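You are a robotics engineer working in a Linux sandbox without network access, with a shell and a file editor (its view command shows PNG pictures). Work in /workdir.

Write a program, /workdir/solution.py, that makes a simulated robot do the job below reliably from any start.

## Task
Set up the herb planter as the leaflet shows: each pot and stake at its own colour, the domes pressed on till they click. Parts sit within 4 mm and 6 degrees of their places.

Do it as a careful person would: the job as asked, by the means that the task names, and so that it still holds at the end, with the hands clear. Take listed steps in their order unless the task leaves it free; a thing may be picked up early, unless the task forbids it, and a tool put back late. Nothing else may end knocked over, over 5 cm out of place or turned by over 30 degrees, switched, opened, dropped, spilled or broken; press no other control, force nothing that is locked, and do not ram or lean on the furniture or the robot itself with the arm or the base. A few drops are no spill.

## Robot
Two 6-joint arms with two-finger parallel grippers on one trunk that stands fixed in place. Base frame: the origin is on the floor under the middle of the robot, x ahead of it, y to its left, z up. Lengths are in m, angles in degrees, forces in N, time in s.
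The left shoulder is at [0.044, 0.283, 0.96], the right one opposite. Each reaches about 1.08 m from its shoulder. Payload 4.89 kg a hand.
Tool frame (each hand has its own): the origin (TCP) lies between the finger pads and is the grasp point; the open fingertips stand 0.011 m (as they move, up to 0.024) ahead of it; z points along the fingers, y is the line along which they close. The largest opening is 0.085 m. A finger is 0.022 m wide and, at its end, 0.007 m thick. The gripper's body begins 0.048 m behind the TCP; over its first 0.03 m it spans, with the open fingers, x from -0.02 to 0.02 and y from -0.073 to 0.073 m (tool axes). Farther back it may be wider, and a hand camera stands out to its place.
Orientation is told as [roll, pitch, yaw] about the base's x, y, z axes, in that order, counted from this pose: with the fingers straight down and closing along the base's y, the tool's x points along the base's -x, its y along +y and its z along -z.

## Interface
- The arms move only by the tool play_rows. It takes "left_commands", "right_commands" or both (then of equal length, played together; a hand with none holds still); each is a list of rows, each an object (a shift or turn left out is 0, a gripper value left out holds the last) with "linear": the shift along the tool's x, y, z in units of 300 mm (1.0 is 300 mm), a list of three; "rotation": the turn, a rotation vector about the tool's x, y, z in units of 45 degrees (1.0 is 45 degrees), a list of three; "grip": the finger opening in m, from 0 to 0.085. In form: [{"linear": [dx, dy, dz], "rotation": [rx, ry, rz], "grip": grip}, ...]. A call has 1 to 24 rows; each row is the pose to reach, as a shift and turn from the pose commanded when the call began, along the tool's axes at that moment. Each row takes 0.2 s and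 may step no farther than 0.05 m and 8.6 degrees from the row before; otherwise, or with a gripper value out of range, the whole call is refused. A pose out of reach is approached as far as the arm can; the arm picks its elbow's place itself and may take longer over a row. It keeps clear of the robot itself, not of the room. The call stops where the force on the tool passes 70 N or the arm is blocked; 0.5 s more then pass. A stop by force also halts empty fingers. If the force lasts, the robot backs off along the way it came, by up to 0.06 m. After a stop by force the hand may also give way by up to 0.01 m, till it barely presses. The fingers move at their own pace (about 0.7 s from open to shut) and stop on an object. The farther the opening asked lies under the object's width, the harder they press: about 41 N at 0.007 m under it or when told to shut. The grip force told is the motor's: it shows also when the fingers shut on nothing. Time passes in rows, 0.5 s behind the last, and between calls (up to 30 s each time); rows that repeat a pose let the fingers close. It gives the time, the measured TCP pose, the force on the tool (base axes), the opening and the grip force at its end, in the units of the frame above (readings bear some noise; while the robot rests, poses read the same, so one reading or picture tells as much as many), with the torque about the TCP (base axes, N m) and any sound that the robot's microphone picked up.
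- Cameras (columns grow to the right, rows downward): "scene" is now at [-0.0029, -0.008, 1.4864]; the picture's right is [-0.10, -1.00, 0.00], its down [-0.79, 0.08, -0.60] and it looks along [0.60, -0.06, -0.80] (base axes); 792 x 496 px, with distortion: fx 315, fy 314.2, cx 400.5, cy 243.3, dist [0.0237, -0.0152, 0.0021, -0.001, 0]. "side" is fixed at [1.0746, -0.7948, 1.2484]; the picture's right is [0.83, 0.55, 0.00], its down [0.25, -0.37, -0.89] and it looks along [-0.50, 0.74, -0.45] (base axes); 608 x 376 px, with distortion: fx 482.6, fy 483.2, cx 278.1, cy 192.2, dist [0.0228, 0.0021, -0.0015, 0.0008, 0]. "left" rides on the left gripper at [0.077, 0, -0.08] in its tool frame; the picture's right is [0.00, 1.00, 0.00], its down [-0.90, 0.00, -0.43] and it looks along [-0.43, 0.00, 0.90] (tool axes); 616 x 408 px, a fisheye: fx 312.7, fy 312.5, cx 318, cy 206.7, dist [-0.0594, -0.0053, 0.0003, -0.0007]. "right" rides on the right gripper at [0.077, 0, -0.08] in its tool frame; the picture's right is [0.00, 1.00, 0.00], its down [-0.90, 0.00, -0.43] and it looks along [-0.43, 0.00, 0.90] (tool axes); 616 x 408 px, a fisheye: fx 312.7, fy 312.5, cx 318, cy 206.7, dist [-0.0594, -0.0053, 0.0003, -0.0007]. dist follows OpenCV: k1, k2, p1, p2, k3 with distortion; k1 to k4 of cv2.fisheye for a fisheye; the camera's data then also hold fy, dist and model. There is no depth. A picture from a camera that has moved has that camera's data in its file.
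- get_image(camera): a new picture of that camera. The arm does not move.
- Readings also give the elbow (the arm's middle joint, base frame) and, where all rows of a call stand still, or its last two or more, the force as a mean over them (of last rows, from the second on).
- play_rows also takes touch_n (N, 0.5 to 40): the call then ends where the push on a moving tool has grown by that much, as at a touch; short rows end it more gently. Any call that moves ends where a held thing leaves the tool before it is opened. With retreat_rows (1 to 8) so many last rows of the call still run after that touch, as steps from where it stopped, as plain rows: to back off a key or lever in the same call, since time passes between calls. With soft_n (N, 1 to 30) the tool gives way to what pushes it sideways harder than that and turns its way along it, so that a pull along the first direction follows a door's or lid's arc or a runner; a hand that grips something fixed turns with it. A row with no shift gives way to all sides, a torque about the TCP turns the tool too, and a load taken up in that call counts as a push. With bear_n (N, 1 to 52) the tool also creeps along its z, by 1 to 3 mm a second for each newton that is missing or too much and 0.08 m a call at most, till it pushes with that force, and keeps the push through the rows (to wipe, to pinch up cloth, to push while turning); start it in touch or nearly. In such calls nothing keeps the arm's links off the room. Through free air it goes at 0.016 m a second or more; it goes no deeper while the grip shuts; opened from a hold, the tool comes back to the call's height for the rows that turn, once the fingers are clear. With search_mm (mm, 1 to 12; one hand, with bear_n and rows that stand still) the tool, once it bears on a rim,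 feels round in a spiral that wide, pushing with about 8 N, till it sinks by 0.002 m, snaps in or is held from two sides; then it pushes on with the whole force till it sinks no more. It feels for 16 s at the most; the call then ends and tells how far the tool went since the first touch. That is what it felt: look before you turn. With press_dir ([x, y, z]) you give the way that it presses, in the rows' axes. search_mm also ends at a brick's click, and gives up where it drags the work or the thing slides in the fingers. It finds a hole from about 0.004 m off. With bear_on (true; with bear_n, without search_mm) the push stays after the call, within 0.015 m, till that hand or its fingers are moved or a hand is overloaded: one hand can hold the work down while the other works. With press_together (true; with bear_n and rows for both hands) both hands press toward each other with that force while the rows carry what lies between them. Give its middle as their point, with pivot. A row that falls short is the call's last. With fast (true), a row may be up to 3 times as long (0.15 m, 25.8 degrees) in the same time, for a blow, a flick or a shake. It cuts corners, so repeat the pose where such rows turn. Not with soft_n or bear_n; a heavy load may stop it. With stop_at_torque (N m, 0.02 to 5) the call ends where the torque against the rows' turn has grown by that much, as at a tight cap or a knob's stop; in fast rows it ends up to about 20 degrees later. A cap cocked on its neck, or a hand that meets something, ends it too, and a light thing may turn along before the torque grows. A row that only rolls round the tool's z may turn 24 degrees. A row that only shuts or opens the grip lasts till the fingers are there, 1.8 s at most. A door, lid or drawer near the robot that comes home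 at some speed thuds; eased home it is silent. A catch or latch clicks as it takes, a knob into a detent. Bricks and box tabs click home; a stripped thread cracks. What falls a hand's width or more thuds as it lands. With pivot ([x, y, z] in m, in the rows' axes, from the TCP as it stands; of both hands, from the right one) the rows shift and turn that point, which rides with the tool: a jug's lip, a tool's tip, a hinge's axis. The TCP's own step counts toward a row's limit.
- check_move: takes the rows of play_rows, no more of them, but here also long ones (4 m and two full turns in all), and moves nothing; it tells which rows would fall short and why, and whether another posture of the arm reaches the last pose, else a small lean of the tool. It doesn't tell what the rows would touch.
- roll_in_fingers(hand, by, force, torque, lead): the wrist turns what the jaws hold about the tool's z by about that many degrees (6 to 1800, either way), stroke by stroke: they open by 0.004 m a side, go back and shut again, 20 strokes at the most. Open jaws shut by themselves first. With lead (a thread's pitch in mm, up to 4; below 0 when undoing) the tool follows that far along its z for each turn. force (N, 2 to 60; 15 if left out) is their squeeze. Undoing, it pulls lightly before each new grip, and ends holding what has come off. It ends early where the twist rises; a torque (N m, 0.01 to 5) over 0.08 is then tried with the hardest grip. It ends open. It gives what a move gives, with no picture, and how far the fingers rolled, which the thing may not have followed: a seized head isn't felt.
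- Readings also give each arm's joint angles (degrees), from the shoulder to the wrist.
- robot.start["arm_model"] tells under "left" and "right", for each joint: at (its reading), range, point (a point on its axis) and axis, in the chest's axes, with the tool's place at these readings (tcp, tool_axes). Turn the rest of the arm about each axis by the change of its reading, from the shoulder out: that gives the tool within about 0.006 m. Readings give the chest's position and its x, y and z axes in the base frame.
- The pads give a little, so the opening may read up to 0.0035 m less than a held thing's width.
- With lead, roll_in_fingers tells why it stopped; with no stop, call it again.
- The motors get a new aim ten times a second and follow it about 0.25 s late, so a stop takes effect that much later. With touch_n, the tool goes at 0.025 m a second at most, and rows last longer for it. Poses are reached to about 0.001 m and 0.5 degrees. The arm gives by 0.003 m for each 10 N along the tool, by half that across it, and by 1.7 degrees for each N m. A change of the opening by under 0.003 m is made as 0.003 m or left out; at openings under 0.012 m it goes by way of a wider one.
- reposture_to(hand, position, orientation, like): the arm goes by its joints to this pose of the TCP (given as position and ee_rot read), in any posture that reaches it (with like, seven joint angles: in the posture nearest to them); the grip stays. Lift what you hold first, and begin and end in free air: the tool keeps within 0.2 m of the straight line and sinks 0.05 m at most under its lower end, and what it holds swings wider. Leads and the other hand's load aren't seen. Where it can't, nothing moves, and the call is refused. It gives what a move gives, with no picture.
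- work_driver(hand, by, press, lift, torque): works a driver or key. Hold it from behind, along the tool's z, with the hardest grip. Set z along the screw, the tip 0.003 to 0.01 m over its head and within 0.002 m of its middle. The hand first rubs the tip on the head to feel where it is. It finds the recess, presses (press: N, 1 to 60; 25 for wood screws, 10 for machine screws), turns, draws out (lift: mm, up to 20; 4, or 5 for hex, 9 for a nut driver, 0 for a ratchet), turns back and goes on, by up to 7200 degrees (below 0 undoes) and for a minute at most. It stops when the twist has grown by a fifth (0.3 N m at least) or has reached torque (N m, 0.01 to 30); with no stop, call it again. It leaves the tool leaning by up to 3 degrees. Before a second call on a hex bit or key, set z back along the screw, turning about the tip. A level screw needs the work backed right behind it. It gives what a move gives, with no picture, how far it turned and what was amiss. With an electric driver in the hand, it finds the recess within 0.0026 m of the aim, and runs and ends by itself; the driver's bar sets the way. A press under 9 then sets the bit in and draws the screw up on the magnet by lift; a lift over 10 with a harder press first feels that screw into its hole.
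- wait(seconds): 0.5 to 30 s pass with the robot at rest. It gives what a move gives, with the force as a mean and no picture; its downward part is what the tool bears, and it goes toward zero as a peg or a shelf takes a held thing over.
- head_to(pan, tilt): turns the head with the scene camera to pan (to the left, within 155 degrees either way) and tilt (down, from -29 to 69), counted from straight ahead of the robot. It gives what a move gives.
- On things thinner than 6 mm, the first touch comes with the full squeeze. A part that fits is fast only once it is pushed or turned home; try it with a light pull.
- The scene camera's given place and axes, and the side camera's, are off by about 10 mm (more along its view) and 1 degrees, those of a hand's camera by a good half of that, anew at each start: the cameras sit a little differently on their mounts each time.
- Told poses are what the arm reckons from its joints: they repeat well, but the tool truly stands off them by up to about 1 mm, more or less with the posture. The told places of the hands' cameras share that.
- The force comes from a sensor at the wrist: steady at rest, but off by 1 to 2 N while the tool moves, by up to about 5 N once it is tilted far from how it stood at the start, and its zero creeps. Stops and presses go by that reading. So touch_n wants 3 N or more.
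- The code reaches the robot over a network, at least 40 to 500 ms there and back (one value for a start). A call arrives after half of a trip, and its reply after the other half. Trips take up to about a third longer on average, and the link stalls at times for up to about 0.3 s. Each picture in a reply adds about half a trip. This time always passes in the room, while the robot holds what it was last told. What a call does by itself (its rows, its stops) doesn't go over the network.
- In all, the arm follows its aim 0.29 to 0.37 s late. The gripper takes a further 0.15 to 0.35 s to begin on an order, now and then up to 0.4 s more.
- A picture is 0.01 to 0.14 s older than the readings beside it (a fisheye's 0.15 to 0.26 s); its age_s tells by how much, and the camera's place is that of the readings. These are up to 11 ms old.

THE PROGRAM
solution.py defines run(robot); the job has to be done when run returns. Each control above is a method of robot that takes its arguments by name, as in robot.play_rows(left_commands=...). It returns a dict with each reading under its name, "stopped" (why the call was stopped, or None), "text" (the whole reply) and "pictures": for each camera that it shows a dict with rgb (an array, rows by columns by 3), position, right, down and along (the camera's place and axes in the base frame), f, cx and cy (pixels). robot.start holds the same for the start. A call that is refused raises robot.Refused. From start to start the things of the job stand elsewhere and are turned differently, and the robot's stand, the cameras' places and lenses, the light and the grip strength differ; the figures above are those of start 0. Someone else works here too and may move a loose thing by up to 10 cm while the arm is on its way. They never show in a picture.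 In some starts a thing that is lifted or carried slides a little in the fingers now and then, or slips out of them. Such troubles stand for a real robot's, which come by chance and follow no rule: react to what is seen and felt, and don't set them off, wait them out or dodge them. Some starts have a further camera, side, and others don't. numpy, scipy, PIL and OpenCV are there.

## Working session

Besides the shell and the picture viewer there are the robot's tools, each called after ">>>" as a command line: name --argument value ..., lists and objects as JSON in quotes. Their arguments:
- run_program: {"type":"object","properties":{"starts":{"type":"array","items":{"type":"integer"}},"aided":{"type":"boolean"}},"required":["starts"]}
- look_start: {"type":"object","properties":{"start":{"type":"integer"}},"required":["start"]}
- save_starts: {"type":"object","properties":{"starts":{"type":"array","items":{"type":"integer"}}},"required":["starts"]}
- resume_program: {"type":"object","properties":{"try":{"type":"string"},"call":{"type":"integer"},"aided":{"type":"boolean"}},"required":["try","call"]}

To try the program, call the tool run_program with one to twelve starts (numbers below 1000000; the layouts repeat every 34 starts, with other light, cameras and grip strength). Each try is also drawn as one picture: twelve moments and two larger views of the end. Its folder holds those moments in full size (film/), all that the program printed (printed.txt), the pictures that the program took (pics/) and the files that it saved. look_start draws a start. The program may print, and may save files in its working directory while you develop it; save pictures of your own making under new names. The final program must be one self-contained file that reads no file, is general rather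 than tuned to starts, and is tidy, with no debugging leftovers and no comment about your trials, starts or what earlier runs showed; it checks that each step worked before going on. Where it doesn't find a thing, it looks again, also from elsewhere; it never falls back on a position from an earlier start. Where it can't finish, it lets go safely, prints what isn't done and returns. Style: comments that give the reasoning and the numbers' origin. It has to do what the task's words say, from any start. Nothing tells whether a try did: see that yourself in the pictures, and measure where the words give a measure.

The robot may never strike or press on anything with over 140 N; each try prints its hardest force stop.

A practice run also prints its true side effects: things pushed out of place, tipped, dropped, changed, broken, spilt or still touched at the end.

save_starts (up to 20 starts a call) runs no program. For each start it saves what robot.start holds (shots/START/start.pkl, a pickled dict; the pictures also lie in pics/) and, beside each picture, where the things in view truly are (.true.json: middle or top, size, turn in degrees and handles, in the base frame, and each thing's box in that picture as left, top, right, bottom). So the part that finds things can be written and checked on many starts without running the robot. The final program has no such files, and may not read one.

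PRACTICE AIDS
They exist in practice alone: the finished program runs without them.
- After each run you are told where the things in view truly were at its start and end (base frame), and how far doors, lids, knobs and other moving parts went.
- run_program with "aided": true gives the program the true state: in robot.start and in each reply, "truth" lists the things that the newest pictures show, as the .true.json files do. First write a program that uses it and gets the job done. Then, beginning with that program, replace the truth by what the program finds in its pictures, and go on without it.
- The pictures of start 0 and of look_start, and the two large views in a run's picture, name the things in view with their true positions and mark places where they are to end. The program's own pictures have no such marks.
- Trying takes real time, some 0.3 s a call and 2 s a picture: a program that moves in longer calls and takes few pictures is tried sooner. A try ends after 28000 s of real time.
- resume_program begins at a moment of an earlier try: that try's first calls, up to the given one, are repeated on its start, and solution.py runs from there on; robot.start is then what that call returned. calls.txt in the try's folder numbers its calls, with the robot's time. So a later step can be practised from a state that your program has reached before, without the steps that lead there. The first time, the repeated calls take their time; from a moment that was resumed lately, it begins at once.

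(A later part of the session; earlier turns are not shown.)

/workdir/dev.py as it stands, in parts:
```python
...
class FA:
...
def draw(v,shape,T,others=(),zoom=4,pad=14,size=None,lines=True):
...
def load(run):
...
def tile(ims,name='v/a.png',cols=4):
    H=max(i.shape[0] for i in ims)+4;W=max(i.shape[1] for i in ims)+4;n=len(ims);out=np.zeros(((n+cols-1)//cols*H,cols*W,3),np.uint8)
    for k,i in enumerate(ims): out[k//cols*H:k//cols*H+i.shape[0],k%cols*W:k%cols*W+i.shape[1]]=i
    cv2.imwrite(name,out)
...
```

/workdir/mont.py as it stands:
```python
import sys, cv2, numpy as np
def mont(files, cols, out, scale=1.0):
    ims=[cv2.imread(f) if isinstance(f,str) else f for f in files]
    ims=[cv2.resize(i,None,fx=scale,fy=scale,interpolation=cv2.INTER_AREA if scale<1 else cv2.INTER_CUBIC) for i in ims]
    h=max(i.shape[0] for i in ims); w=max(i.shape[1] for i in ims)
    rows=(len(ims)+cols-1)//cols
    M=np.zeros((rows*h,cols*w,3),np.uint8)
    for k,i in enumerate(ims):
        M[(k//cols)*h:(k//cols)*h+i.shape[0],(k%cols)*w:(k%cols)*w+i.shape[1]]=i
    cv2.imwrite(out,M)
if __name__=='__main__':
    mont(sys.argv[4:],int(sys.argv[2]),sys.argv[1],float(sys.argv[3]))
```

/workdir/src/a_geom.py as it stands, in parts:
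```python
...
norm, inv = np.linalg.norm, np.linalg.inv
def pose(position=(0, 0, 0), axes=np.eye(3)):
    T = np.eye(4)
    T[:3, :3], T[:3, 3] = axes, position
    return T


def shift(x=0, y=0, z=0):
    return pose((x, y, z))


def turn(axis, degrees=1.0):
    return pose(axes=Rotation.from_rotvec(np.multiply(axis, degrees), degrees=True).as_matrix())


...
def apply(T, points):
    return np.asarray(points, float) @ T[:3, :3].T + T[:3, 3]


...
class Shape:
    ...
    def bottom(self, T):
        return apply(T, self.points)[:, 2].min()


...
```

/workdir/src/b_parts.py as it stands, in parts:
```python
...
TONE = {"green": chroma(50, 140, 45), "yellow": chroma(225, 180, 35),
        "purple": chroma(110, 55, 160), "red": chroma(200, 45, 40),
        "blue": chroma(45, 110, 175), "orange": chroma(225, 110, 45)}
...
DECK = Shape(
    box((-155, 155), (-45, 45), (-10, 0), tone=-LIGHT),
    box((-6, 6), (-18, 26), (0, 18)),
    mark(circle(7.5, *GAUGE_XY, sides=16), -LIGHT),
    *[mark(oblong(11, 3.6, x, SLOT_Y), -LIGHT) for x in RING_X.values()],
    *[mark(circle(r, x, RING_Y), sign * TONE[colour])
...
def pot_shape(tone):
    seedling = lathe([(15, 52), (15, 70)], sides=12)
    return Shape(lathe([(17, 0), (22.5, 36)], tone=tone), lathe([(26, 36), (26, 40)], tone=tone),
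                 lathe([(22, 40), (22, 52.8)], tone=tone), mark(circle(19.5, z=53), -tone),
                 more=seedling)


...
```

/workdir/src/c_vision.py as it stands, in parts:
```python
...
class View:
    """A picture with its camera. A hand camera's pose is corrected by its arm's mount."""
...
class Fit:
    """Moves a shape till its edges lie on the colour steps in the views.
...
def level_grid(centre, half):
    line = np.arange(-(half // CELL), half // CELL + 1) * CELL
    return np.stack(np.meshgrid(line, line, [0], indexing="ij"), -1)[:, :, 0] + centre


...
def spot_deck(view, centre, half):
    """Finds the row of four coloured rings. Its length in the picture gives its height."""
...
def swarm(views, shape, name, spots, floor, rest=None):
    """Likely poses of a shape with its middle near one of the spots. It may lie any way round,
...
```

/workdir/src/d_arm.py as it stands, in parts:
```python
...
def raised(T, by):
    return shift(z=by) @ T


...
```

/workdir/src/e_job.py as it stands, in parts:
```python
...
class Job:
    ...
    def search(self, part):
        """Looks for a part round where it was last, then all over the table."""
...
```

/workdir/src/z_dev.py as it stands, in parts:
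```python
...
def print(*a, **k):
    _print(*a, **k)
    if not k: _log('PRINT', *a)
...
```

View /workdir/v/a.png

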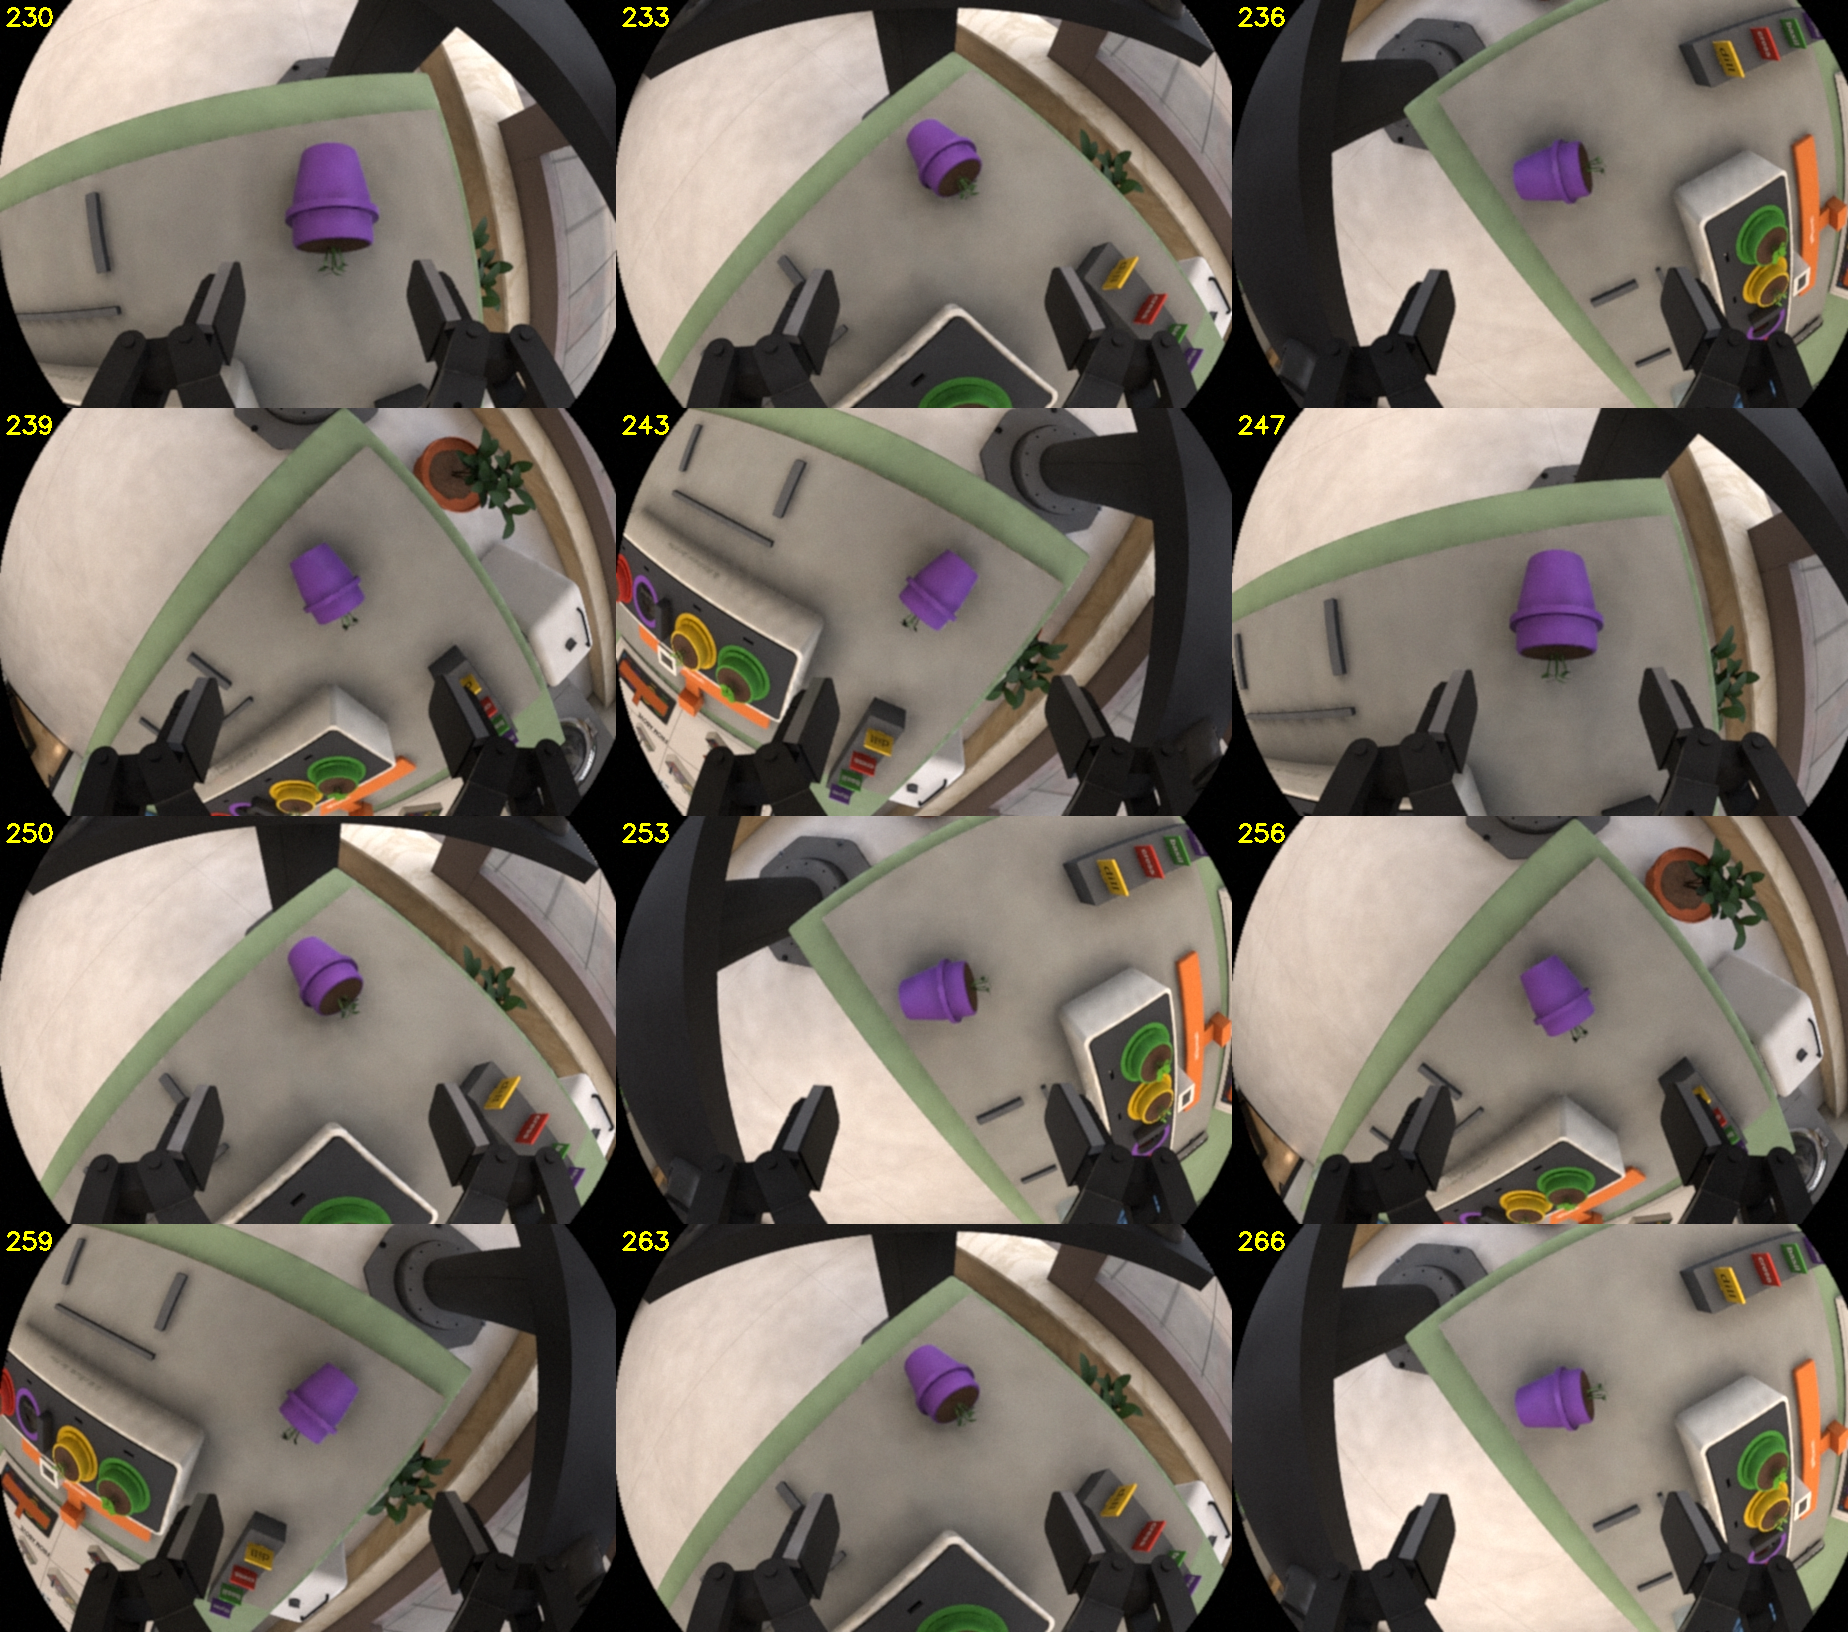

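```bash
cd /workdir && cat src/b_parts.py | sed -n 1,248p
```

```text
# ----------------------------------------------------------------------------------- the kit

def chroma(*rgb):
    return unit(np.array(rgb, float) - np.mean(rgb))


LIGHT = unit(np.ones(3))
TONE = {"green": chroma(50, 140, 45), "yellow": chroma(225, 180, 35),
        "purple": chroma(110, 55, 160), "red": chroma(200, 45, 40),
        "blue": chroma(45, 110, 175), "orange": chroma(225, 110, 45)}

# Deck frame: the middle of its top, x along the rings, y away from the stakes' slots.
RING_X = {"green": -108, "yellow": -45, "purple": 45, "red": 108}
RING_Y, SLOT_Y, GAUGE_XY = 8, -33, (141, -28)
DECK = Shape(
    box((-155, 155), (-45, 45), (-10, 0), tone=-LIGHT),
    box((-6, 6), (-18, 26), (0, 18)),
    mark(circle(7.5, *GAUGE_XY, sides=16), -LIGHT),
    *[mark(oblong(11, 3.6, x, SLOT_Y), -LIGHT) for x in RING_X.values()],
    *[mark(circle(r, x, RING_Y), sign * TONE[colour])
      for colour, x in RING_X.items() for r, sign in ((30.5, 1), (23, -1))])

# Tank frame: the middle of its rim, y toward the mast's socket.
SOCKET_Y = 64.3
TANK = Shape(
    *[box((-159, 159), (47 * s, 50 * s), (-65, 0), tone=LIGHT) for s in (-1, 1)],
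    *[box((156 * s, 159 * s), (-47, 47), (-65, 0), tone=LIGHT) for s in (-1, 1)],
    box((-17.25, 17.25), (50, SOCKET_Y + 14.25), (-65, 4), tone=LIGHT),
    mark(oblong(22.8, 14.8, 0, SOCKET_Y, 4), -LIGHT))
# The leaflet leans behind the kit; the hands keep out of this wedge (tank frame).
LEAFLET = Shape(*[Solid([(x + dx, y, z) for dx in (0, 48) for y, z in ((235, -70), (350, 230), (400, -70))])
                  for x in range(-240, 240, 48)])

# The parts lie on the kit's board, which is so thick, or close beside it (tank frame).
BOARD = 11
AREA = box((-375, 530), (-240, 300), (-90, 100))
# The table may end just beyond the board, so parts are set down 55 mm within its edges.
MIDDLE = (-285, -135, -90), (285, 153, 100)
# Upright stakes and the gauge stand in holders, which hide their lowest 30 mm.
HOLDER = Shape(box((-13, 13), (-13, 13), (-1, 29.5)))


# The other parts' frames: the middle of the foot, z up as the part stands in the planter.
def pot_shape(tone):
    seedling = lathe([(15, 52), (15, 70)], sides=12)
    return Shape(lathe([(17, 0), (22.5, 36)], tone=tone), lathe([(26, 36), (26, 40)], tone=tone),
                 lathe([(22, 40), (22, 52.8)], tone=tone), mark(circle(19.5, z=53), -tone),
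                 more=seedling)


def stake_shape(tone):
    stem = np.r_[oblong(2.5, 3), oblong(10, 3, z=7.5), oblong(10, 3, z=30)]
    return Shape(Solid(stem, tone), box((-15, 15), (-1.5, 1.5), (30, 56), tone=tone))


DOME = Shape(lathe([(25.5, 0), (25.6, 31), (24.7, 36.5), (21.3, 40.3), (15, 42)]),
             lathe([(6.8, 41), (6.8, 46.9)], sides=12), mark(circle(7, z=47), LIGHT))
GAUGE = Shape(lathe([(7, 0), (7, 89)], sides=20, tone=TONE["blue"]),
              lathe([(9.5, 55), (9.5, 59)], sides=20, tone=TONE["blue"]))
MAST = Shape(box((-11, 11), (-7, 7), (0, 200)))
LAMP = Shape(box((-17, 17), (-13, 13), (0, 34), tone=TONE["orange"]),
             box((-14, 14), (-38, -13), (0, 12), tone=TONE["orange"]),
             box((-135, 135), (-74.7, -36.7), (0, 12), tone=TONE["orange"]))


# ------------------------------------------------------------------------------- the gripper

def fingertip(opening):
    """How far the tips stand ahead of the TCP: 11 mm open, 24 mm shut, on 57.5 mm links."""
    return np.sqrt(57.5 ** 2 - (opening / 2 - 5.5) ** 2) - 33


@functools.lru_cache(None)
def gripper(opening):
    """The gripper's shape in the tool frame: its body, fingers and links."""
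    pad, tip, span = opening / 2, fingertip(opening), min(73, 64 + opening / 7)
    solids = [box((-20, 20), (-span, span), (-90, -48))]
    finger = [(0, 0), (7, 0), (13.5, 8), (13.5, 38), (0, 38)]  # (off the pad, behind the tip)
    link = [(0, 36), (14, 24), (32, 40), (span - pad, tip + 48), (12 - pad, tip + 48)]
    for side in (-1, 1):
        for outline, half in ((finger, 11), (link, 19)):
            solids.append(Solid([(x, side * (pad + y), tip - z)
                                 for x in (-half, half) for y, z in outline]))
    return Shape(*solids)


@functools.lru_cache(None)
def hand(opening):
    """The gripper with the wrist and the camera's bracket behind it."""
    return Shape(*gripper(opening).solids, lathe([(40, -200), (40, -85)], sides=12),
                 box((-55, 98), (-25, 25), (-125, -82)))


# ------------------------------------------------------------------------------- the parts

Grasp = collections.namedtuple("Grasp", "tool width squeeze cost")


def grasps(point, width, closings, leans, below=None, bite=9, give=85, cost=0):
    """Tool poses in a part's frame, aimed at a point. They close along the part's y turned by a
    closing, to give mm under the width. The fingers (22 mm wide) reach bite mm past the point,
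    or else so far that their lowest corner is so many mm below it."""
    found = []
    for lean, closing in itertools.product(leans, closings):
        sin, cos = abs(np.sin(np.radians(lean))), np.cos(np.radians(lean))
        past = bite if below is None else (below - 11 * sin) / cos
        tool = (shift(*point) @ turn(Z, closing) @ turn(Y, lean) @ DOWN
                @ shift(z=past - fingertip(width)))
        found.append(Grasp(tool, width, max(0, width - give), cost + 0.2 * abs(lean)))
    return found


def lying(tilt, heights, width, closing, below, **options):
    """Grasps from above, at some heights on its axis, for a part that lies turned about its x."""
    return [grasp._replace(tool=turn(X, -tilt) @ grasp.tool) for height in heights
            for grasp in grasps(apply(turn(X, tilt), Z * height), width, (closing, closing + 180),
                                (0, -25, 25), below, **options)]


@dataclasses.dataclass(eq=False)
class Part:
    name: str
    shape: Shape
    cue: str                 # what it stands out by in a picture
    rest: np.ndarray         # how it lies in the kit, from the board's top
    cuts: tuple              # heights over the board at which its outline is plain
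    tilt: float              # how far it may lean from that
    base: "Part" = None      # what it goes into
    seat: np.ndarray = None  # its place in the base's frame
    depth: float = 0         # its way from the first possible touch to the seat
    hover: float = 0         # a height over the seat from which its foot and the hole both show
    play: tuple = ()         # how far off along x and y it still finds the hole
    wobble: float = 0        # how far it may lean in its seat
    grasps: list = ()
    twins: tuple = (np.eye(4),)  # the turns that leave it looking the same
    stands: tuple = ()       # turns about its x at which it rests, and can be set down
    holder: bool = False     # whether it comes standing in a holder
    step: int = 0            # its step in the leaflet
    cover: "Part" = None     # what hides it in the end
    pose: np.ndarray = None  # None while it is held or missing
    last: np.ndarray = None  # where it was last known to be
    origin: np.ndarray = None  # the pose in which it was first taken
    views: list = ()         # the views that show it at that pose
    strayed: bool = False    # whether it may lie any way round
    clicked: bool = False
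    placed: bool = False
    tries: int = 0

    @property
    def centre(self):
        return apply(self.pose, self.shape.centre)

    @property
    def goal(self):
        return self.base.pose @ self.seat

    @property
    def twin(self):
        """The turn that makes its pose most like its goal, and leaves it looking the same."""
        return min(self.twins, key=lambda T: norm(rotvec(inv(self.goal) @ self.pose @ T)))

    @property
    def home(self):
        return self.goal @ inv(self.twin)

    def sits(self, higher=0):
        """Whether it is in its hole, as high and as straight as the task allows (4 mm, 6 degrees).
        The hole keeps it closer sideways than that can be measured."""
        if self.pose is None or self.base is None or self.base.pose is None:
            return False
        error = inv(self.goal) @ self.pose @ self.twin
        return norm(error[:2, 3]) < 6 and -6 < error[2, 3] < 4 + higher and norm(rotvec(error)) < 6 + higher

    @property
    def lift(self):
        """How far it has to rise before it is free to go sideways."""
        return 36 if self.holder else 12

    def lose(self):
        if self.pose is not None:
            self.last = self.centre
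        self.pose, self.placed = None, False


ROUND = tuple(turn(Z, a) for a in range(0, 360, 10))
BAR = tuple(end @ turn(Z, a) for end in (np.eye(4), shift(z=200) @ turn(X, 180)) for a in (0, 180))


def make_parts():
    """The tank, then the parts in the order of the leaflet.

    Each has its usual grasps first. Those at 45 degrees and more are for a part that lies on
    its side: taken so, it stands upright with the hand leaning as far the other way. Pots,
    domes and stakes are light plastic and get a mild grip, 3 mm under their width.
    """
    flat, over = np.eye(4), (45, -45, 90, -90, 135, -135, 180)
    tank = Part("tank", TANK, "light", shift(z=65), (63,), 0)
    deck = Part("deck", DECK, "dark", shift(z=18), (16,), 0.2, tank, shift(z=1), 9, 25, (1, 2), 0.1,
                grasps((0, 2, 10), 12, (90, 270), range(-30, 31, 15), 7))
    pots = [Part(f"{colour} pot", pot_shape(TONE[colour]), colour, flat, (39,), 3,
                 deck, shift(x, RING_Y, -36), 36, 50, (1, 1), 0.5,
                 grasps((0, 0, 47), 44, (0,), (0, -15, 15), 5.5, give=3)
                 + grasps((0, 0, 38), 52, (0,), over, give=3), ROUND, (0, 76))
            for colour, x in RING_X.items()]
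    # A dome has to pass over the seedling, 30 mm above the pot's flange.
    domes = [Part(f"dome for the {colour} pot", DOME, "light", flat, (45,), 10,
                  deck, shift(x, RING_Y, 4.5), 12, 43, (1, 1), 1,
                  grasps((0, 0, 26), 50, (0,), range(-45, 46, 15), 11, give=3)
                  + grasps((0, 0, 18), 50, (0,), over, give=3), ROUND, (0, 90))
             for colour, x in RING_X.items()]
    for pot, dome in zip(pots, domes):
        pot.cover = dome
    # Held by their edges, the stakes leave the fingers room beside the domes. In a leaning
    # hand they tip a little at each touch. A lying one is pinched with the fingers' corners.
    by_edges = (grasps((0, 0, 47), 30, (90, 270), (0,), 8, give=3)
                + grasps((0, 0, 47), 30, (90, 270), (-15, 15, -30, 30), 8, give=3, cost=10))
    for below, cost in ((2.2, 12), (1, 22), (0, 32)):
        by_edges += grasps((0, 0, 37), 30, (90, 270), (-45, 45), below, give=3, cost=cost)
    by_edges += lying(-90, (43,), 30, 90, 1.5, give=3) + lying(-90, (28,), 56, 0, 1.5, give=3, cost=5)
    stakes = [Part(f"{colour} stake", stake_shape(TONE[colour]), colour, flat, (40, 50), 1,
                   deck, shift(x, SLOT_Y, -30), 30, 42, (3, 0.35), 1.5,
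                   by_edges, stands=(-90,), holder=True)
              for colour, x in RING_X.items()]
    gauge = Part("gauge", GAUGE, "blue", flat, (40, 86), 1,
                 deck, shift(*GAUGE_XY, -55), 55, 67, (0.45, 0.45), 1,
                 grasps((0, 0, 82), 14, (0,), range(-30, 31, 15), 8)
                 + grasps((0, 0, 74), 14, (0,), (-45, 45), 6, cost=5)
                 + lying(90, (15, 40, 75), 14, 90, 6), ROUND, (90,), holder=True)
    # On its rests the mast lies 8 mm over the board, which lets the fingers reach deeper.
    mast = Part("mast", MAST, "dark", shift(z=15) @ turn(X, 90), (8, 22), 0.3,
                tank, shift(0, SOCKET_Y, -35), 39, 60, (0.4, 0.4), 1,
                grasps((0, 0, 135), 22, (90,), (-45,), 11.5)
                + grasps((0, 0, 135), 22, (90,), (-45,), 6, cost=8)
                + grasps((0, 0, 135), 14, (0,), (-45,), 9, cost=8)
                + lying(90, (100, 70, 40, 15), 22, 90, 6), BAR, (90,))
    # Closing across the bar, the flat pads carry the lamp's overhang.
    lamp = Part("lamp", LAMP, "orange", flat, (10,), 0.5, mast, shift(z=169), 31, 80, (0.4, 0.4), 2,
                grasps((0, 0, 25), 26, (0, 180), range(-30, 31, 15), 11)
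                + grasps((0, 0, 22), 34, (90, 270), range(-30, 31, 15), 12, cost=8)
                + grasps((0, 0, 20), 34, (90, 270), over, cost=8), stands=(0, 90))
    lamp.grasps = [g for g in lamp.grasps if gap(gripper(g.width + 16), g.tool, LAMP, flat) > 1]
    steps = [[tank], [deck], pots, domes, stakes, [gauge], [mast], [lamp]]
    for number, parts in enumerate(steps):
        for part in parts:
            part.step = number
    return sum(steps, [])
```

```bash
cd /workdir && cat > t40.py <<'E'
from dev import *
import sys
run='029_start107'
arm=FA()
def V(n,op=85,side='right'):
    p=json.load(open(f'runs/{run}/pics/{n:03d}_{side}.json')); p['rgb']=cv2.imread(f'runs/{run}/pics/{n:03d}_{side}.png')[...,::-1]
    return View(p,arm,op)
if __name__=='__main__':
    vs=[V(n) for n in (40,44,48,53,56,62,65,70)]
    p=json.load(open(f'runs/{run}/pics/000_scene.json')); p['rgb']=cv2.imread(f'runs/{run}/pics/000_scene.png')[...,::-1]
    T=spot_deck(View(p),(550,0,760),750); T=spot_deck(vs[0],T[:3,3],300)
    T=Fit(vs[:1],DECK,T,(3,3,6,0,0,1)).pose
    for size in (1,.3):
        f=Fit(vs,DECK,T,size*np.array((6,6,6,0,0,1)),mount_spread=size*np.array((5,5,5,.6,.6,.6)))
        T,arm.mount=f.pose,arm.mount@f.mount
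    print(T,f.support,arm.mount)
    pickle.dump(arm.mount,open('m107.pkl','wb'))
else:
    arm.mount=pickle.load(open('m107.pkl','rb'))
E
python t40.py
```

```text
[[   0.71    0.7     0.    574.46]
 [  -0.7     0.71    0.   -125.1 ]
 [   0.      0.      1.    768.11]
 [   0.      0.      0.      1.  ]] [0.74 0.73 0.67 0.71 0.62 0.75 0.75 0.61] [[ 1.    0.    0.01 -4.67]
 [-0.    1.   -0.   -1.06]
 [-0.01  0.    1.   -1.92]
 [ 0.    0.    0.    1.  ]]
```

```bash
cd /workdir && cat > t41.py <<'E'
from t40 import *
sh=pot_shape(TONE['purple'])
rest=turn(X,76)@shift(*-sh.centre); rest=raised(rest,750.1-sh.bottom(rest))
def best(vs,c):
    spots=level_grid((*c,apply(rest,sh.centre)[2]),60).reshape(-1,3)
    G=swarm(vs,sh,'purple',spots,740,rest)
    F=[]
    for g in G[:5]:
        for s in (.7,.4,.3):
            f=Fit(vs,sh,g,s*np.array((6,6,4,12,12,300/sh.radius)),pose(apply(g,sh.centre))); g=f.pose
        F.append(f)
    return max(F,key=lambda f:f.share)
ims=[]
for N in ((216,219,222,226),(216,),(219,),(222,),(226,),(230,),(233,236,239,243),(233,),(236,),(239,),(243,),(247,),(250,253,256,259),(263,266,269,272)):
    vs=[V(n,68 if n in(230,247) else 85) for n in N]
    f=best(vs,(420,30))
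    print(N,apply(f.pose,sh.centre),f.pose[:3,2],round(f.share,2),round(f.length))
    if len(N)==4: P=f.pose
    if N[0] in (230,247):
        v=vs[0]
        g=Fit(vs,sh,P,.4*np.array((6,6,4,12,12,300/sh.radius)),pose(apply(P,sh.centre)))
        print('  hover',apply(g.pose,sh.centre),g.share)
        ims+=[draw(v,sh,P,size=400),draw(v,sh,g.pose,size=400),draw(v,sh,f.pose,size=400)]
tile(ims,cols=3)
E
python t41.py
```

```text
(216, 219, 222, 226) [405.51  38.38 773.4 ] [0.82 0.51 0.24] 0.37 214
(216,) [406.2   38.1  774.81] [0.82 0.52 0.23] 0.4 60
(219,) [405.59  38.15 773.15] [0.85 0.5  0.18] 0.37 57
(222,) [405.29  38.73 775.03] [0.82 0.52 0.26] 0.43 48
(226,) [405.38  38.43 773.94] [0.82 0.51 0.25] 0.37 58
(230,) [405.98  38.34 774.86] [0.82 0.51 0.25] 0.3 76
  hover [405.69  38.42 773.75] 0.2877486215042703
(233, 236, 239, 243) [405.54  38.54 773.56] [0.82 0.51 0.24] 0.38 207
(233,) [406.03  38.16 774.85] [0.82 0.52 0.24] 0.4 61
(236,) [405.4   37.95 772.06] [0.85 0.5  0.16] 0.39 57
(239,) [405.48  39.13 775.09] [0.81 0.52 0.27] 0.43 46
(243,) [405.6   38.52 774.11] [0.82 0.51 0.26] 0.4 49
(247,) [406.46  38.52 776.39] [0.82 0.51 0.25] 0.34 77
  hover [406.07  38.53 774.63] 0.3026247437735284
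(250, 253, 256, 259) [405.46  38.52 773.67] [0.82 0.51 0.24] 0.38 206
(263, 266, 269, 272) [405.29  38.64 773.39] [0.82 0.51 0.24] 0.38 206
```

View /workdir/v/a.png

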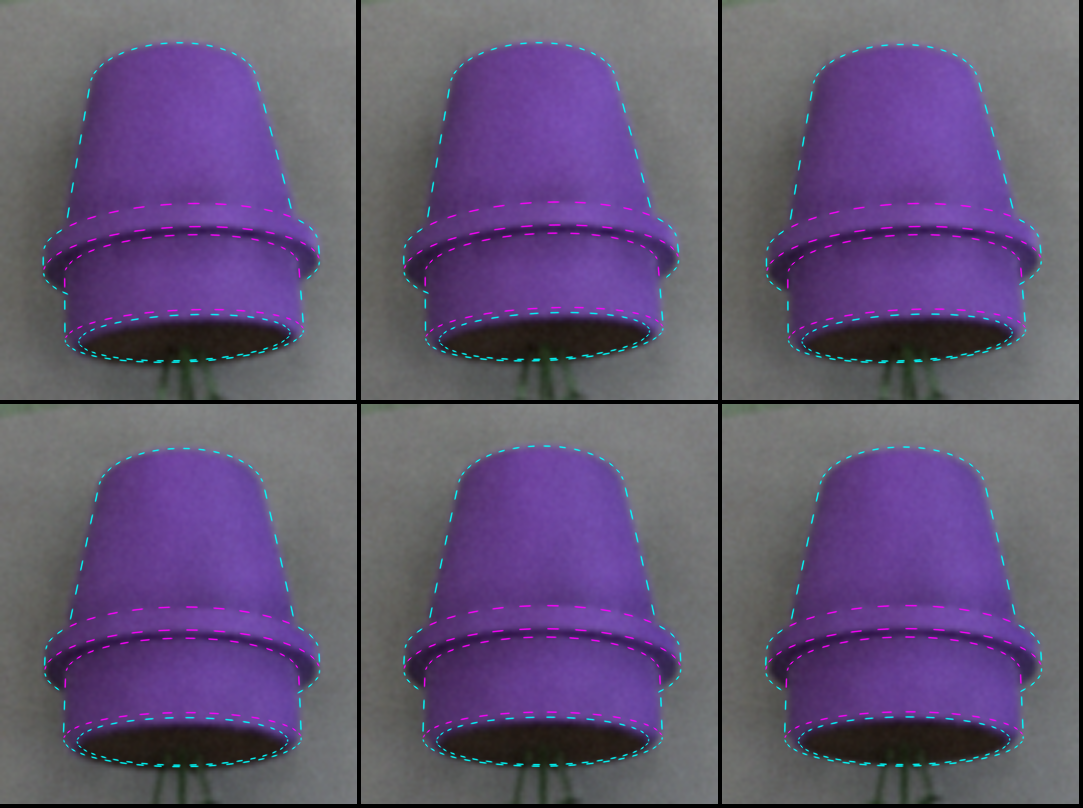

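```bash
cd /workdir && cat src/z_dev.py; ls runs | tr '\n' ' '; grep -h "^.*hover " runs/027_start21/log.txt | head -5
```

```text
# ---- development hooks
def heading(T):
    return np.degrees(np.arctan2(T[1, 0], T[0, 0]))


def level(T):
    """The same place and heading, standing upright."""
    return pose(T[:3, 3]) @ turn(Z, heading(T))


import pickle, time, traceback
np.set_printoptions(suppress=True, precision=1, linewidth=200, floatmode='fixed')
DEV = dict(log=open('log.txt', 'w'), shots=[], events=[], truth={}, t=0, calls=0, job=None, K=None)
NAMES = {'green': 'basil', 'yellow': 'dill', 'purple': 'thyme', 'red': 'cress'}
def _log(*a):
    print(f"[{DEV['calls']} {DEV['t']:.0f}s p{len(DEV['shots'])-1}]", *a, file=DEV['log'], flush=True)
def _true(part, T):
    n = part.name.split()
    key = 'clear dome' if n[0] == 'dome' else {'deck': 'pot deck', 'gauge': 'water gauge', 'mast': 'lamp mast', 'lamp': 'grow lamp', 'tank': 'none'}.get(n[0]) or NAMES[n[0]] + (' seedling pot' if n[1] == 'pot' else ' stake')
    c = apply(T, {'pot': (0, 0, 35), 'deck': (0, 0, 4)}.get(n[-1] if n[0] != 'dome' else '', part.shape.centre))
    m = [x for x in DEV['truth'] if x['name'] == key]
    if not m: return ''
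    x = min(m, key=lambda x: norm(np.multiply(x['centre'], 1e3) - c))
    return f"ERR{DEV['K'][:3, :3].T @ (c - np.multiply(x['centre'], 1e3))} t{x['tilt']} y{x['yaw'] - heading(DEV['K']):.0f}"
def _uv(T):
    L = inv(DEV['K']) @ T
    return f"{L[:3, 3]} t{angle(L[:3, 2], Z):.1f} y{heading(L):.1f}"
def _tool(T):
    L = inv(DEV['K']) @ T
    return f"{L[:3, 3]} r{rotvec(L @ inv(DOWN)).round()}"
def note(what, part, *a):
    if DEV['K'] is None:
        DEV['K'] = shift(z=-DEV['job'].deck.pose[2, 3]) @ level(DEV['job'].deck.pose)
    ev = dict(what=what, part=part.name, shot=len(DEV['shots']) - 1, call=DEV['calls'], poses={p.name: p.pose for p in DEV['job'].parts}, board=DEV['job'].board, K=DEV['K'])
    if a and isinstance(a[0], Fit):
        f = a[0]; ev.update(pose=f.pose, guess=f.guess, share=f.share, length=f.length, views=[getattr(v, 'index', -1) for v in f.views], support=f.support)
        more = ''
        if what == 'held':
            e = inv(a[1].tool) @ f.pose @ inv(a[2]); more = f"slide{e[:3, 3]}{rotvec(e)} s{a[3]:.2f}/{a[4]:.2f} high {a[5] if a[5] is None else round(a[5], 1)}"; ev.update(tool=a[1].tool, held=a[2], high=a[5])
        if what == 'check': more = f"off{a[1][:3, 3]}{rotvec(a[1])} s{a[2]:.2f}/{a[3]:.2f}"
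        if what == 'base': e = inv(part.pose) @ f.pose; more = f"d{e[:3, 3]}{rotvec(e)}"
        if what == 'candidate': more = f"score {a[1]:.2f}"
        if what == 'calibrated': m = DEV['job'].active.mount; more = f"{m[:3, 3]}{rotvec(m)}"
        _log(what, part.name, _uv(f.pose), f"q{f.quality:.2f} sh{f.share:.2f} L{f.length:.0f}", (f.support * 100).astype(int), more, _true(part, f.pose))
    elif what == 'plan':
        _log(what, part.name, f"cost {a[0]:.1f}", a[1].side, _tool(a[3]), '->', _tool(a[4]), '' if a[5] else 'STOPOVER')
    elif what in ('peck', 'push'):
        _log(what, part.name, a[0], a[1], 'F', a[2].force, f'op {a[2].opening:.1f}', 'SNAP' * a[2].heard_snap)
    elif what in ('gripped', 'pressed'):
        _log(what, part.name, _tool(a[0].tool), 'F', a[0].force, f'op {a[0].opening:.1f}', 'SNAP' * a[0].heard_snap, *a[1:])
    else:
        _log(what, part.name, *a)
    DEV['events'].append(ev)
_print = print
def print(*a, **k):
    _print(*a, **k)
    if not k: _log('PRINT', *a)
def _moves(truth):
    old = DEV.setdefault('old', {x['name'] + str(x['centre']): x for x in DEV['truth0']})
    job = DEV['job']; busy = DEV.get('busy', '')
    for x in truth:
        same = [k for k, o in old.items() if o['name'] == x['name']]
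        d = [1e3 * norm(np.subtract(old[k]['centre'], x['centre'])) for k in same]
        if d and min(d) < 4: continue
        now = [str(y['centre']) for y in truth]
        cand = [(e, k) for e, k in zip(d, same) if str(old[k]['centre']) not in now]
        c = apply(inv(DEV['K']), np.multiply(x['centre'], 1e3)).round()
        if cand and (x['name'] != 'clear dome' or len(same) == 4):
            e, k = min(cand); o = old.pop(k)
            _log('MOVED', x['name'], apply(inv(DEV['K']), np.multiply(o['centre'], 1e3)).round(), '->', c, f"t{x['tilt']} y{x['yaw'] - heading(DEV['K']):.0f}")
        old[x['name'] + str(x['centre'])] = x
class _Robot:
    def __init__(s, r): s.r, s.start = r, r.start
    def __getattr__(s, n):
        f = getattr(s.r, n)
        if n == 'Refused': return f
        def call(**k):
            r = f(**k); DEV['calls'] += 1; DEV['t'] = r.get('time_s', DEV['t'])
            if r.get('truth'):
                DEV['truth'] = r['truth']
                if n == 'get_image' and DEV['K'] is not None: _moves(r['truth'])
            if n == 'check_move' and 'fall short' in r['text']: _log('CHECK', r['text'][:300])
            if n == 'play_rows':
                extra = [l for l in r['text'].split('\n') if not l.startswith(('time_s', 'left_', 'right_', 'chest', 'head', 'left joints', 'right joints')) and 'changed by as much' not in l]
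                if extra: _log('TEXT', extra)
            if n == 'get_image':
                p = dict(r['pictures'][k['camera']]); name = f"s{len(DEV['shots']):03d}.png"; cv2.imwrite(name, p.pop('rgb')[..., ::-1])
                DEV['shots'].append(dict(pic=p, file=name, camera=k['camera'], truth=r.get('truth')))
            return r
        return call
_look = Arm.look
def look(s):
    v = _look(s); v.index = len(DEV['shots']) - 1; DEV['shots'][-1].update(call=DEV['calls'], opening=s.opening, tool=s.tool, mount=s.mount); return v
Arm.look = look
_init = Job.__init__
def init(s, r): DEV['job'] = s; _init(s, r); DEV['arms'] = list(s.arms)
Job.__init__ = init
_run = run
def run(robot):
    t = time.time(); DEV['truth0'] = robot.start.get('truth') or []
    try: _run(_Robot(robot))
    except Exception: print(traceback.format_exc())
    for _ in range(1 if DEV['truth0'] else 0):
        r = robot.get_image(camera='scene'); _log('END', [(x['name'], apply(inv(DEV['K']), np.multiply(x['centre'], 1e3)).round().astype(int).tolist(), x['tilt']) for x in r['truth']])
    pickle.dump(dict(shots=DEV['shots'], events=DEV['events'], mounts={a.side: a.mount for a in DEV['arms']}, start={k: v for k, v in robot.start.items() if k != 'pictures'}), open('dev.pkl', 'wb'))
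    _print(f"real {time.time() - t:.0f}s cpu {time.process_time():.0f}s shots {len(DEV['shots'])}")
003_start2 004_start2 005_start2 006_start2 007_start2 008_start2 009_start2 010_start2 011_start2 012_start2 013_start2 014_start2 015_start2 016_start0 016_start11 016_start13 016_start29 016_start31 016_start9 017_start0 017_start11 017_start13 017_start2 017_start29 017_start9 018_start0 018_start1 018_start10 018_start11 018_start13 018_start3 018_start4 018_start5 018_start6 018_start7 018_start8 018_start9 019_start0 019_start1 019_start10 019_start11 019_start2 019_start29 019_start31 019_start5 019_start6 019_start7 019_start8 019_start9 020_start0 021_start0 022_start0 023_start0 023_start11 023_start12 023_start13 023_start14 023_start15 023_start16 023_start28 023_start29 023_start5 023_start6 023_start9 024_start17 024_start18 024_start19 024_start20 024_start21 024_start22 024_start23 024_start24 024_start25 024_start26 024_start27 024_start9 025_start21 026_start21 027_start1 027_start10 027_start2 027_start21 027_start3 027_start30 027_start31 027_start32 027_start33 027_start4 027_start7 027_start8 028_start21 029_start100 029_start101 029_start102 029_start103 029_start104 029_start105 029_start106 029_start107 029_start108 029_start109 029_start110 029_start111 [87 185s p25] hover deck [  1.0   1.1 768.9] t0.0 y-0.3 q0.70 sh0.72 L430 [69]  ERR[ 0.1 -0.2 -0.1] t0 y-0
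[102 210s p28] hover green pot [-220.9   82.8  752.2] t0.4 y44.4 q0.66 sh0.64 L80 [66]  ERR[ 0.2 -0.4  1.2] t0 y-0
[117 236s p31] hover yellow pot [-303.8   -7.3  751.6] t0.7 y45.1 q0.78 sh0.75 L80 [78]  ERR[-0.1 -0.6  0.6] t0 y-0
[133 267s p34] hover purple pot [-304.0   82.5  751.8] t0.7 y45.7 q0.69 sh0.66 L81 [68]  ERR[-0.2  0.2  0.8] t0 y-0
[151 298s p37] hover red pot [-221.0   -7.6  751.9] t0.5 y43.7 q0.76 sh0.74 L80 [76]  ERR[ 0.2 -0.1  0.9] t0 y-0
```

```bash
cd /workdir && cat > t42.py <<'E'
import glob,re,collections,numpy as np
H=collections.defaultdict(list)
for f in sorted(glob.glob('runs/0[12]*/log.txt')):
    if int(f[5:8])<18: continue
    for l in open(f):
        m=re.search(r'\] (hover|candidate) (.*?) \[.*\] t(\S+) y\S+ q(\S+) sh(\S+) L(\d+).*ERR\[(.*?)\]',l)
        if not m: continue
        what,name,t,q,sh,L,e=m.groups()
        e=np.linalg.norm([float(x) for x in re.findall(r'-?\d+\.\d',e)])
        kind=name.split()[0] if name.startswith('dome') else name
        lying=float(t)>30 and kind!='mast'
        H[(what,kind,lying,e<5)].append((float(sh),float(q),int(L),f[5:-8],round(e)))
for k in sorted(H):
    v=sorted(H[k]); s=np.array([x[0] for x in v])
    if k[3]: print(k,len(v),'min',[ (x[0],x[3]) for x in v[:2]],'med %.2f'%np.median(s))
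    else: print(k,len(v),'   MAX',[(x[0],x[2],x[4]) for x in v[::-1][:4]])
E
python t42.py
```

```text
('candidate', 'deck', False, np.False_) 10    MAX [(0.13, 1545, 15), (0.09, 1576, 41), (0.09, 999, 140), (0.08, 1589, 40)]
('candidate', 'deck', False, np.True_) 6 min [(0.21, '024_start21'), (0.21, '024_start21')] med 0.72
('candidate', 'deck', True, np.False_) 10    MAX [(0.35, 393, 67), (0.35, 381, 63), (0.34, 408, 91), (0.28, 498, 37)]
('candidate', 'dome', False, np.False_) 3211    MAX [(0.48, 106, 12), (0.48, 184, 12), (0.48, 184, 13), (0.44, 184, 13)]
('candidate', 'dome', False, np.True_) 480 min [(0.26, '024_start27'), (0.26, '024_start27')] med 0.39
('candidate', 'dome', True, np.False_) 185    MAX [(0.43, 56, 20), (0.42, 34, 253), (0.41, 153, 10), (0.4, 30, 48)]
('candidate', 'dome', True, np.True_) 6 min [(0.23, '019_start31'), (0.44, '019_start31')] med 0.47
('candidate', 'gauge', False, np.False_) 309    MAX [(0.15, 23, 288), (0.13, 48, 301), (0.13, 38, 271), (0.13, 35, 312)]
('candidate', 'gauge', False, np.True_) 48 min [(0.33, '023_start9'), (0.38, '024_start9')] med 0.56
('candidate', 'green pot', False, np.False_) 387    MAX [(0.29, 127, 124), (0.28, 130, 140), (0.28, 129, 124), (0.27, 129, 169)]
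('candidate', 'green pot', False, np.True_) 53 min [(0.18, '023_start15'), (0.29, '024_start25')] med 0.55
('candidate', 'green pot', True, np.False_) 24    MAX [(0.35, 166, 8), (0.35, 165, 6), (0.31, 161, 7), (0.28, 134, 6)]
('candidate', 'green pot', True, np.True_) 5 min [(0.24, '024_start25'), (0.25, '024_start25')] med 0.26
('candidate', 'green stake', False, np.False_) 163    MAX [(0.31, 17, 179), (0.31, 20, 191), (0.29, 20, 159), (0.27, 19, 167)]
('candidate', 'green stake', False, np.True_) 50 min [(0.33, '027_start32'), (0.33, '019_start10')] med 0.48
('candidate', 'lamp', False, np.False_) 510    MAX [(0.54, 500, 9), (0.5, 462, 45), (0.5, 460, 45), (0.5, 404, 50)]
('candidate', 'lamp', False, np.True_) 88 min [(0.42, '027_start32'), (0.47, '019_start5')] med 0.58
('candidate', 'lamp', True, np.False_) 116    MAX [(0.54, 500, 15), (0.54, 497, 17), (0.54, 495, 23), (0.54, 500, 15)]
('candidate', 'lamp', True, np.True_) 2 min [(0.34, '019_start29'), (0.46, '019_start29')] med 0.40
('candidate', 'mast', False, np.False_) 1255    MAX [(0.69, 106, 237), (0.63, 187, 250), (0.6, 230, 226), (0.6, 230, 226)]
('candidate', 'mast', False, np.True_) 66 min [(0.42, '027_start21'), (0.45, '027_start21')] med 0.57
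('candidate', 'purple pot', False, np.False_) 287    MAX [(0.25, 141, 365), (0.25, 140, 365), (0.24, 124, 377), (0.24, 121, 386)]
('candidate', 'purple pot', False, np.True_) 55 min [(0.29, '024_start17'), (0.3, '023_start9')] med 0.54
('candidate', 'purple pot', True, np.False_) 8    MAX [(0.06, 58, 201), (0.03, 156, 152), (0.02, 186, 151), (0.02, 163, 84)]
('candidate', 'purple pot', True, np.True_) 2 min [(0.23, '024_start17'), (0.28, '024_start17')] med 0.26
('candidate', 'purple stake', False, np.False_) 161    MAX [(0.31, 20, 213), (0.3, 22, 193), (0.3, 54, 6), (0.28, 21, 182)]
('candidate', 'purple stake', False, np.True_) 54 min [(0.37, '019_start9'), (0.4, '024_start27')] med 0.49
('candidate', 'purple stake', True, np.False_) 10    MAX [(0.27, 67, 29), (0.27, 67, 29), (0.25, 88, 33), (0.19, 91, 23)]
('candidate', 'red pot', False, np.False_) 285    MAX [(0.32, 131, 327), (0.32, 119, 326), (0.32, 118, 303), (0.32, 118, 319)]
('candidate', 'red pot', False, np.True_) 62 min [(0.28, '024_start26'), (0.46, '027_start32')] med 0.67
('candidate', 'red pot', True, np.False_) 37    MAX [(0.39, 171, 6), (0.36, 171, 7), (0.35, 172, 7), (0.33, 178, 7)]
('candidate', 'red pot', True, np.True_) 12 min [(0.16, '023_start9'), (0.19, '023_start9')] med 0.35
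('candidate', 'red stake', False, np.False_) 191    MAX [(0.34, 15, 278), (0.29, 14, 256), (0.27, 7, 282), (0.27, 11, 278)]
('candidate', 'red stake', False, np.True_) 50 min [(0.48, '027_start32'), (0.5, '024_start27')] med 0.64
('candidate', 'yellow pot', False, np.False_) 579    MAX [(0.44, 107, 95), (0.24, 152, 911), (0.23, 165, 910), (0.18, 116, 255)]
('candidate', 'yellow pot', False, np.True_) 74 min [(0.35, '024_start9'), (0.37, '019_start9')] med 0.65
('candidate', 'yellow pot', True, np.False_) 474    MAX [(0.43, 156, 5), (0.42, 161, 5), (0.42, 158, 8), (0.33, 39, 197)]
('candidate', 'yellow pot', True, np.True_) 29 min [(0.18, '023_start15'), (0.2, '023_start9')] med 0.31
('candidate', 'yellow stake', False, np.False_) 292    MAX [(0.32, 16, 191), (0.32, 15, 192), (0.31, 15, 191), (0.3, 16, 193)]
('candidate', 'yellow stake', False, np.True_) 49 min [(0.46, '027_start32'), (0.49, '019_start10')] med 0.61
('hover', 'deck', False, np.True_) 49 min [(0.7, '023_start6'), (0.7, '023_start28')] med 0.72
('hover', 'dome', False, np.False_) 5    MAX [(0.23, 59, 63), (0.1, 60, 80), (0.05, 60, 75), (0.03, 62, 81)]
('hover', 'dome', False, np.True_) 212 min [(0.4, '024_start27'), (0.4, '024_start27')] med 0.55
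('hover', 'dome', True, np.True_) 5 min [(0.36, '019_start31'), (0.53, '027_start31')] med 0.55
('hover', 'gauge', False, np.True_) 43 min [(0.41, '027_start10'), (0.47, '019_start10')] med 0.56
('hover', 'green pot', False, np.False_) 1    MAX [(0.0, 81, 85)]
('hover', 'green pot', False, np.True_) 50 min [(0.57, '024_start27'), (0.6, '024_start18')] med 0.64
('hover', 'green pot', True, np.True_) 1 min [(0.62, '023_start15')] med 0.62
('hover', 'green stake', False, np.True_) 43 min [(0.48, '024_start27'), (0.51, '024_start9')] med 0.55
('hover', 'lamp', False, np.True_) 52 min [(0.49, '023_start11'), (0.52, '019_start7')] med 0.58
('hover', 'mast', False, np.True_) 44 min [(0.37, '024_start27'), (0.41, '019_start2')] med 0.55
('hover', 'purple pot', False, np.True_) 50 min [(0.59, '027_start10'), (0.6, '024_start27')] med 0.65
('hover', 'purple stake', False, np.True_) 44 min [(0.46, '023_start13'), (0.47, '027_start10')] med 0.52
('hover', 'red pot', False, np.False_) 1    MAX [(0.0, 78, 76)]
('hover', 'red pot', False, np.True_) 49 min [(0.69, '024_start27'), (0.69, '027_start3')] med 0.74
('hover', 'red stake', False, np.True_) 43 min [(0.6, '019_start10'), (0.61, '027_start10')] med 0.65
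('hover', 'yellow pot', False, np.False_) 2    MAX [(0.68, 78, 96), (0.02, 78, 31)]
('hover', 'yellow pot', False, np.True_) 52 min [(0.69, '027_start10'), (0.7, '024_start27')] med 0.75
('hover', 'yellow pot', True, np.True_) 2 min [(0.37, '023_start15'), (0.7, '026_start21')] med 0.53
('hover', 'yellow stake', False, np.True_) 43 min [(0.61, '019_start10'), (0.63, '019_start11')] med 0.65
```

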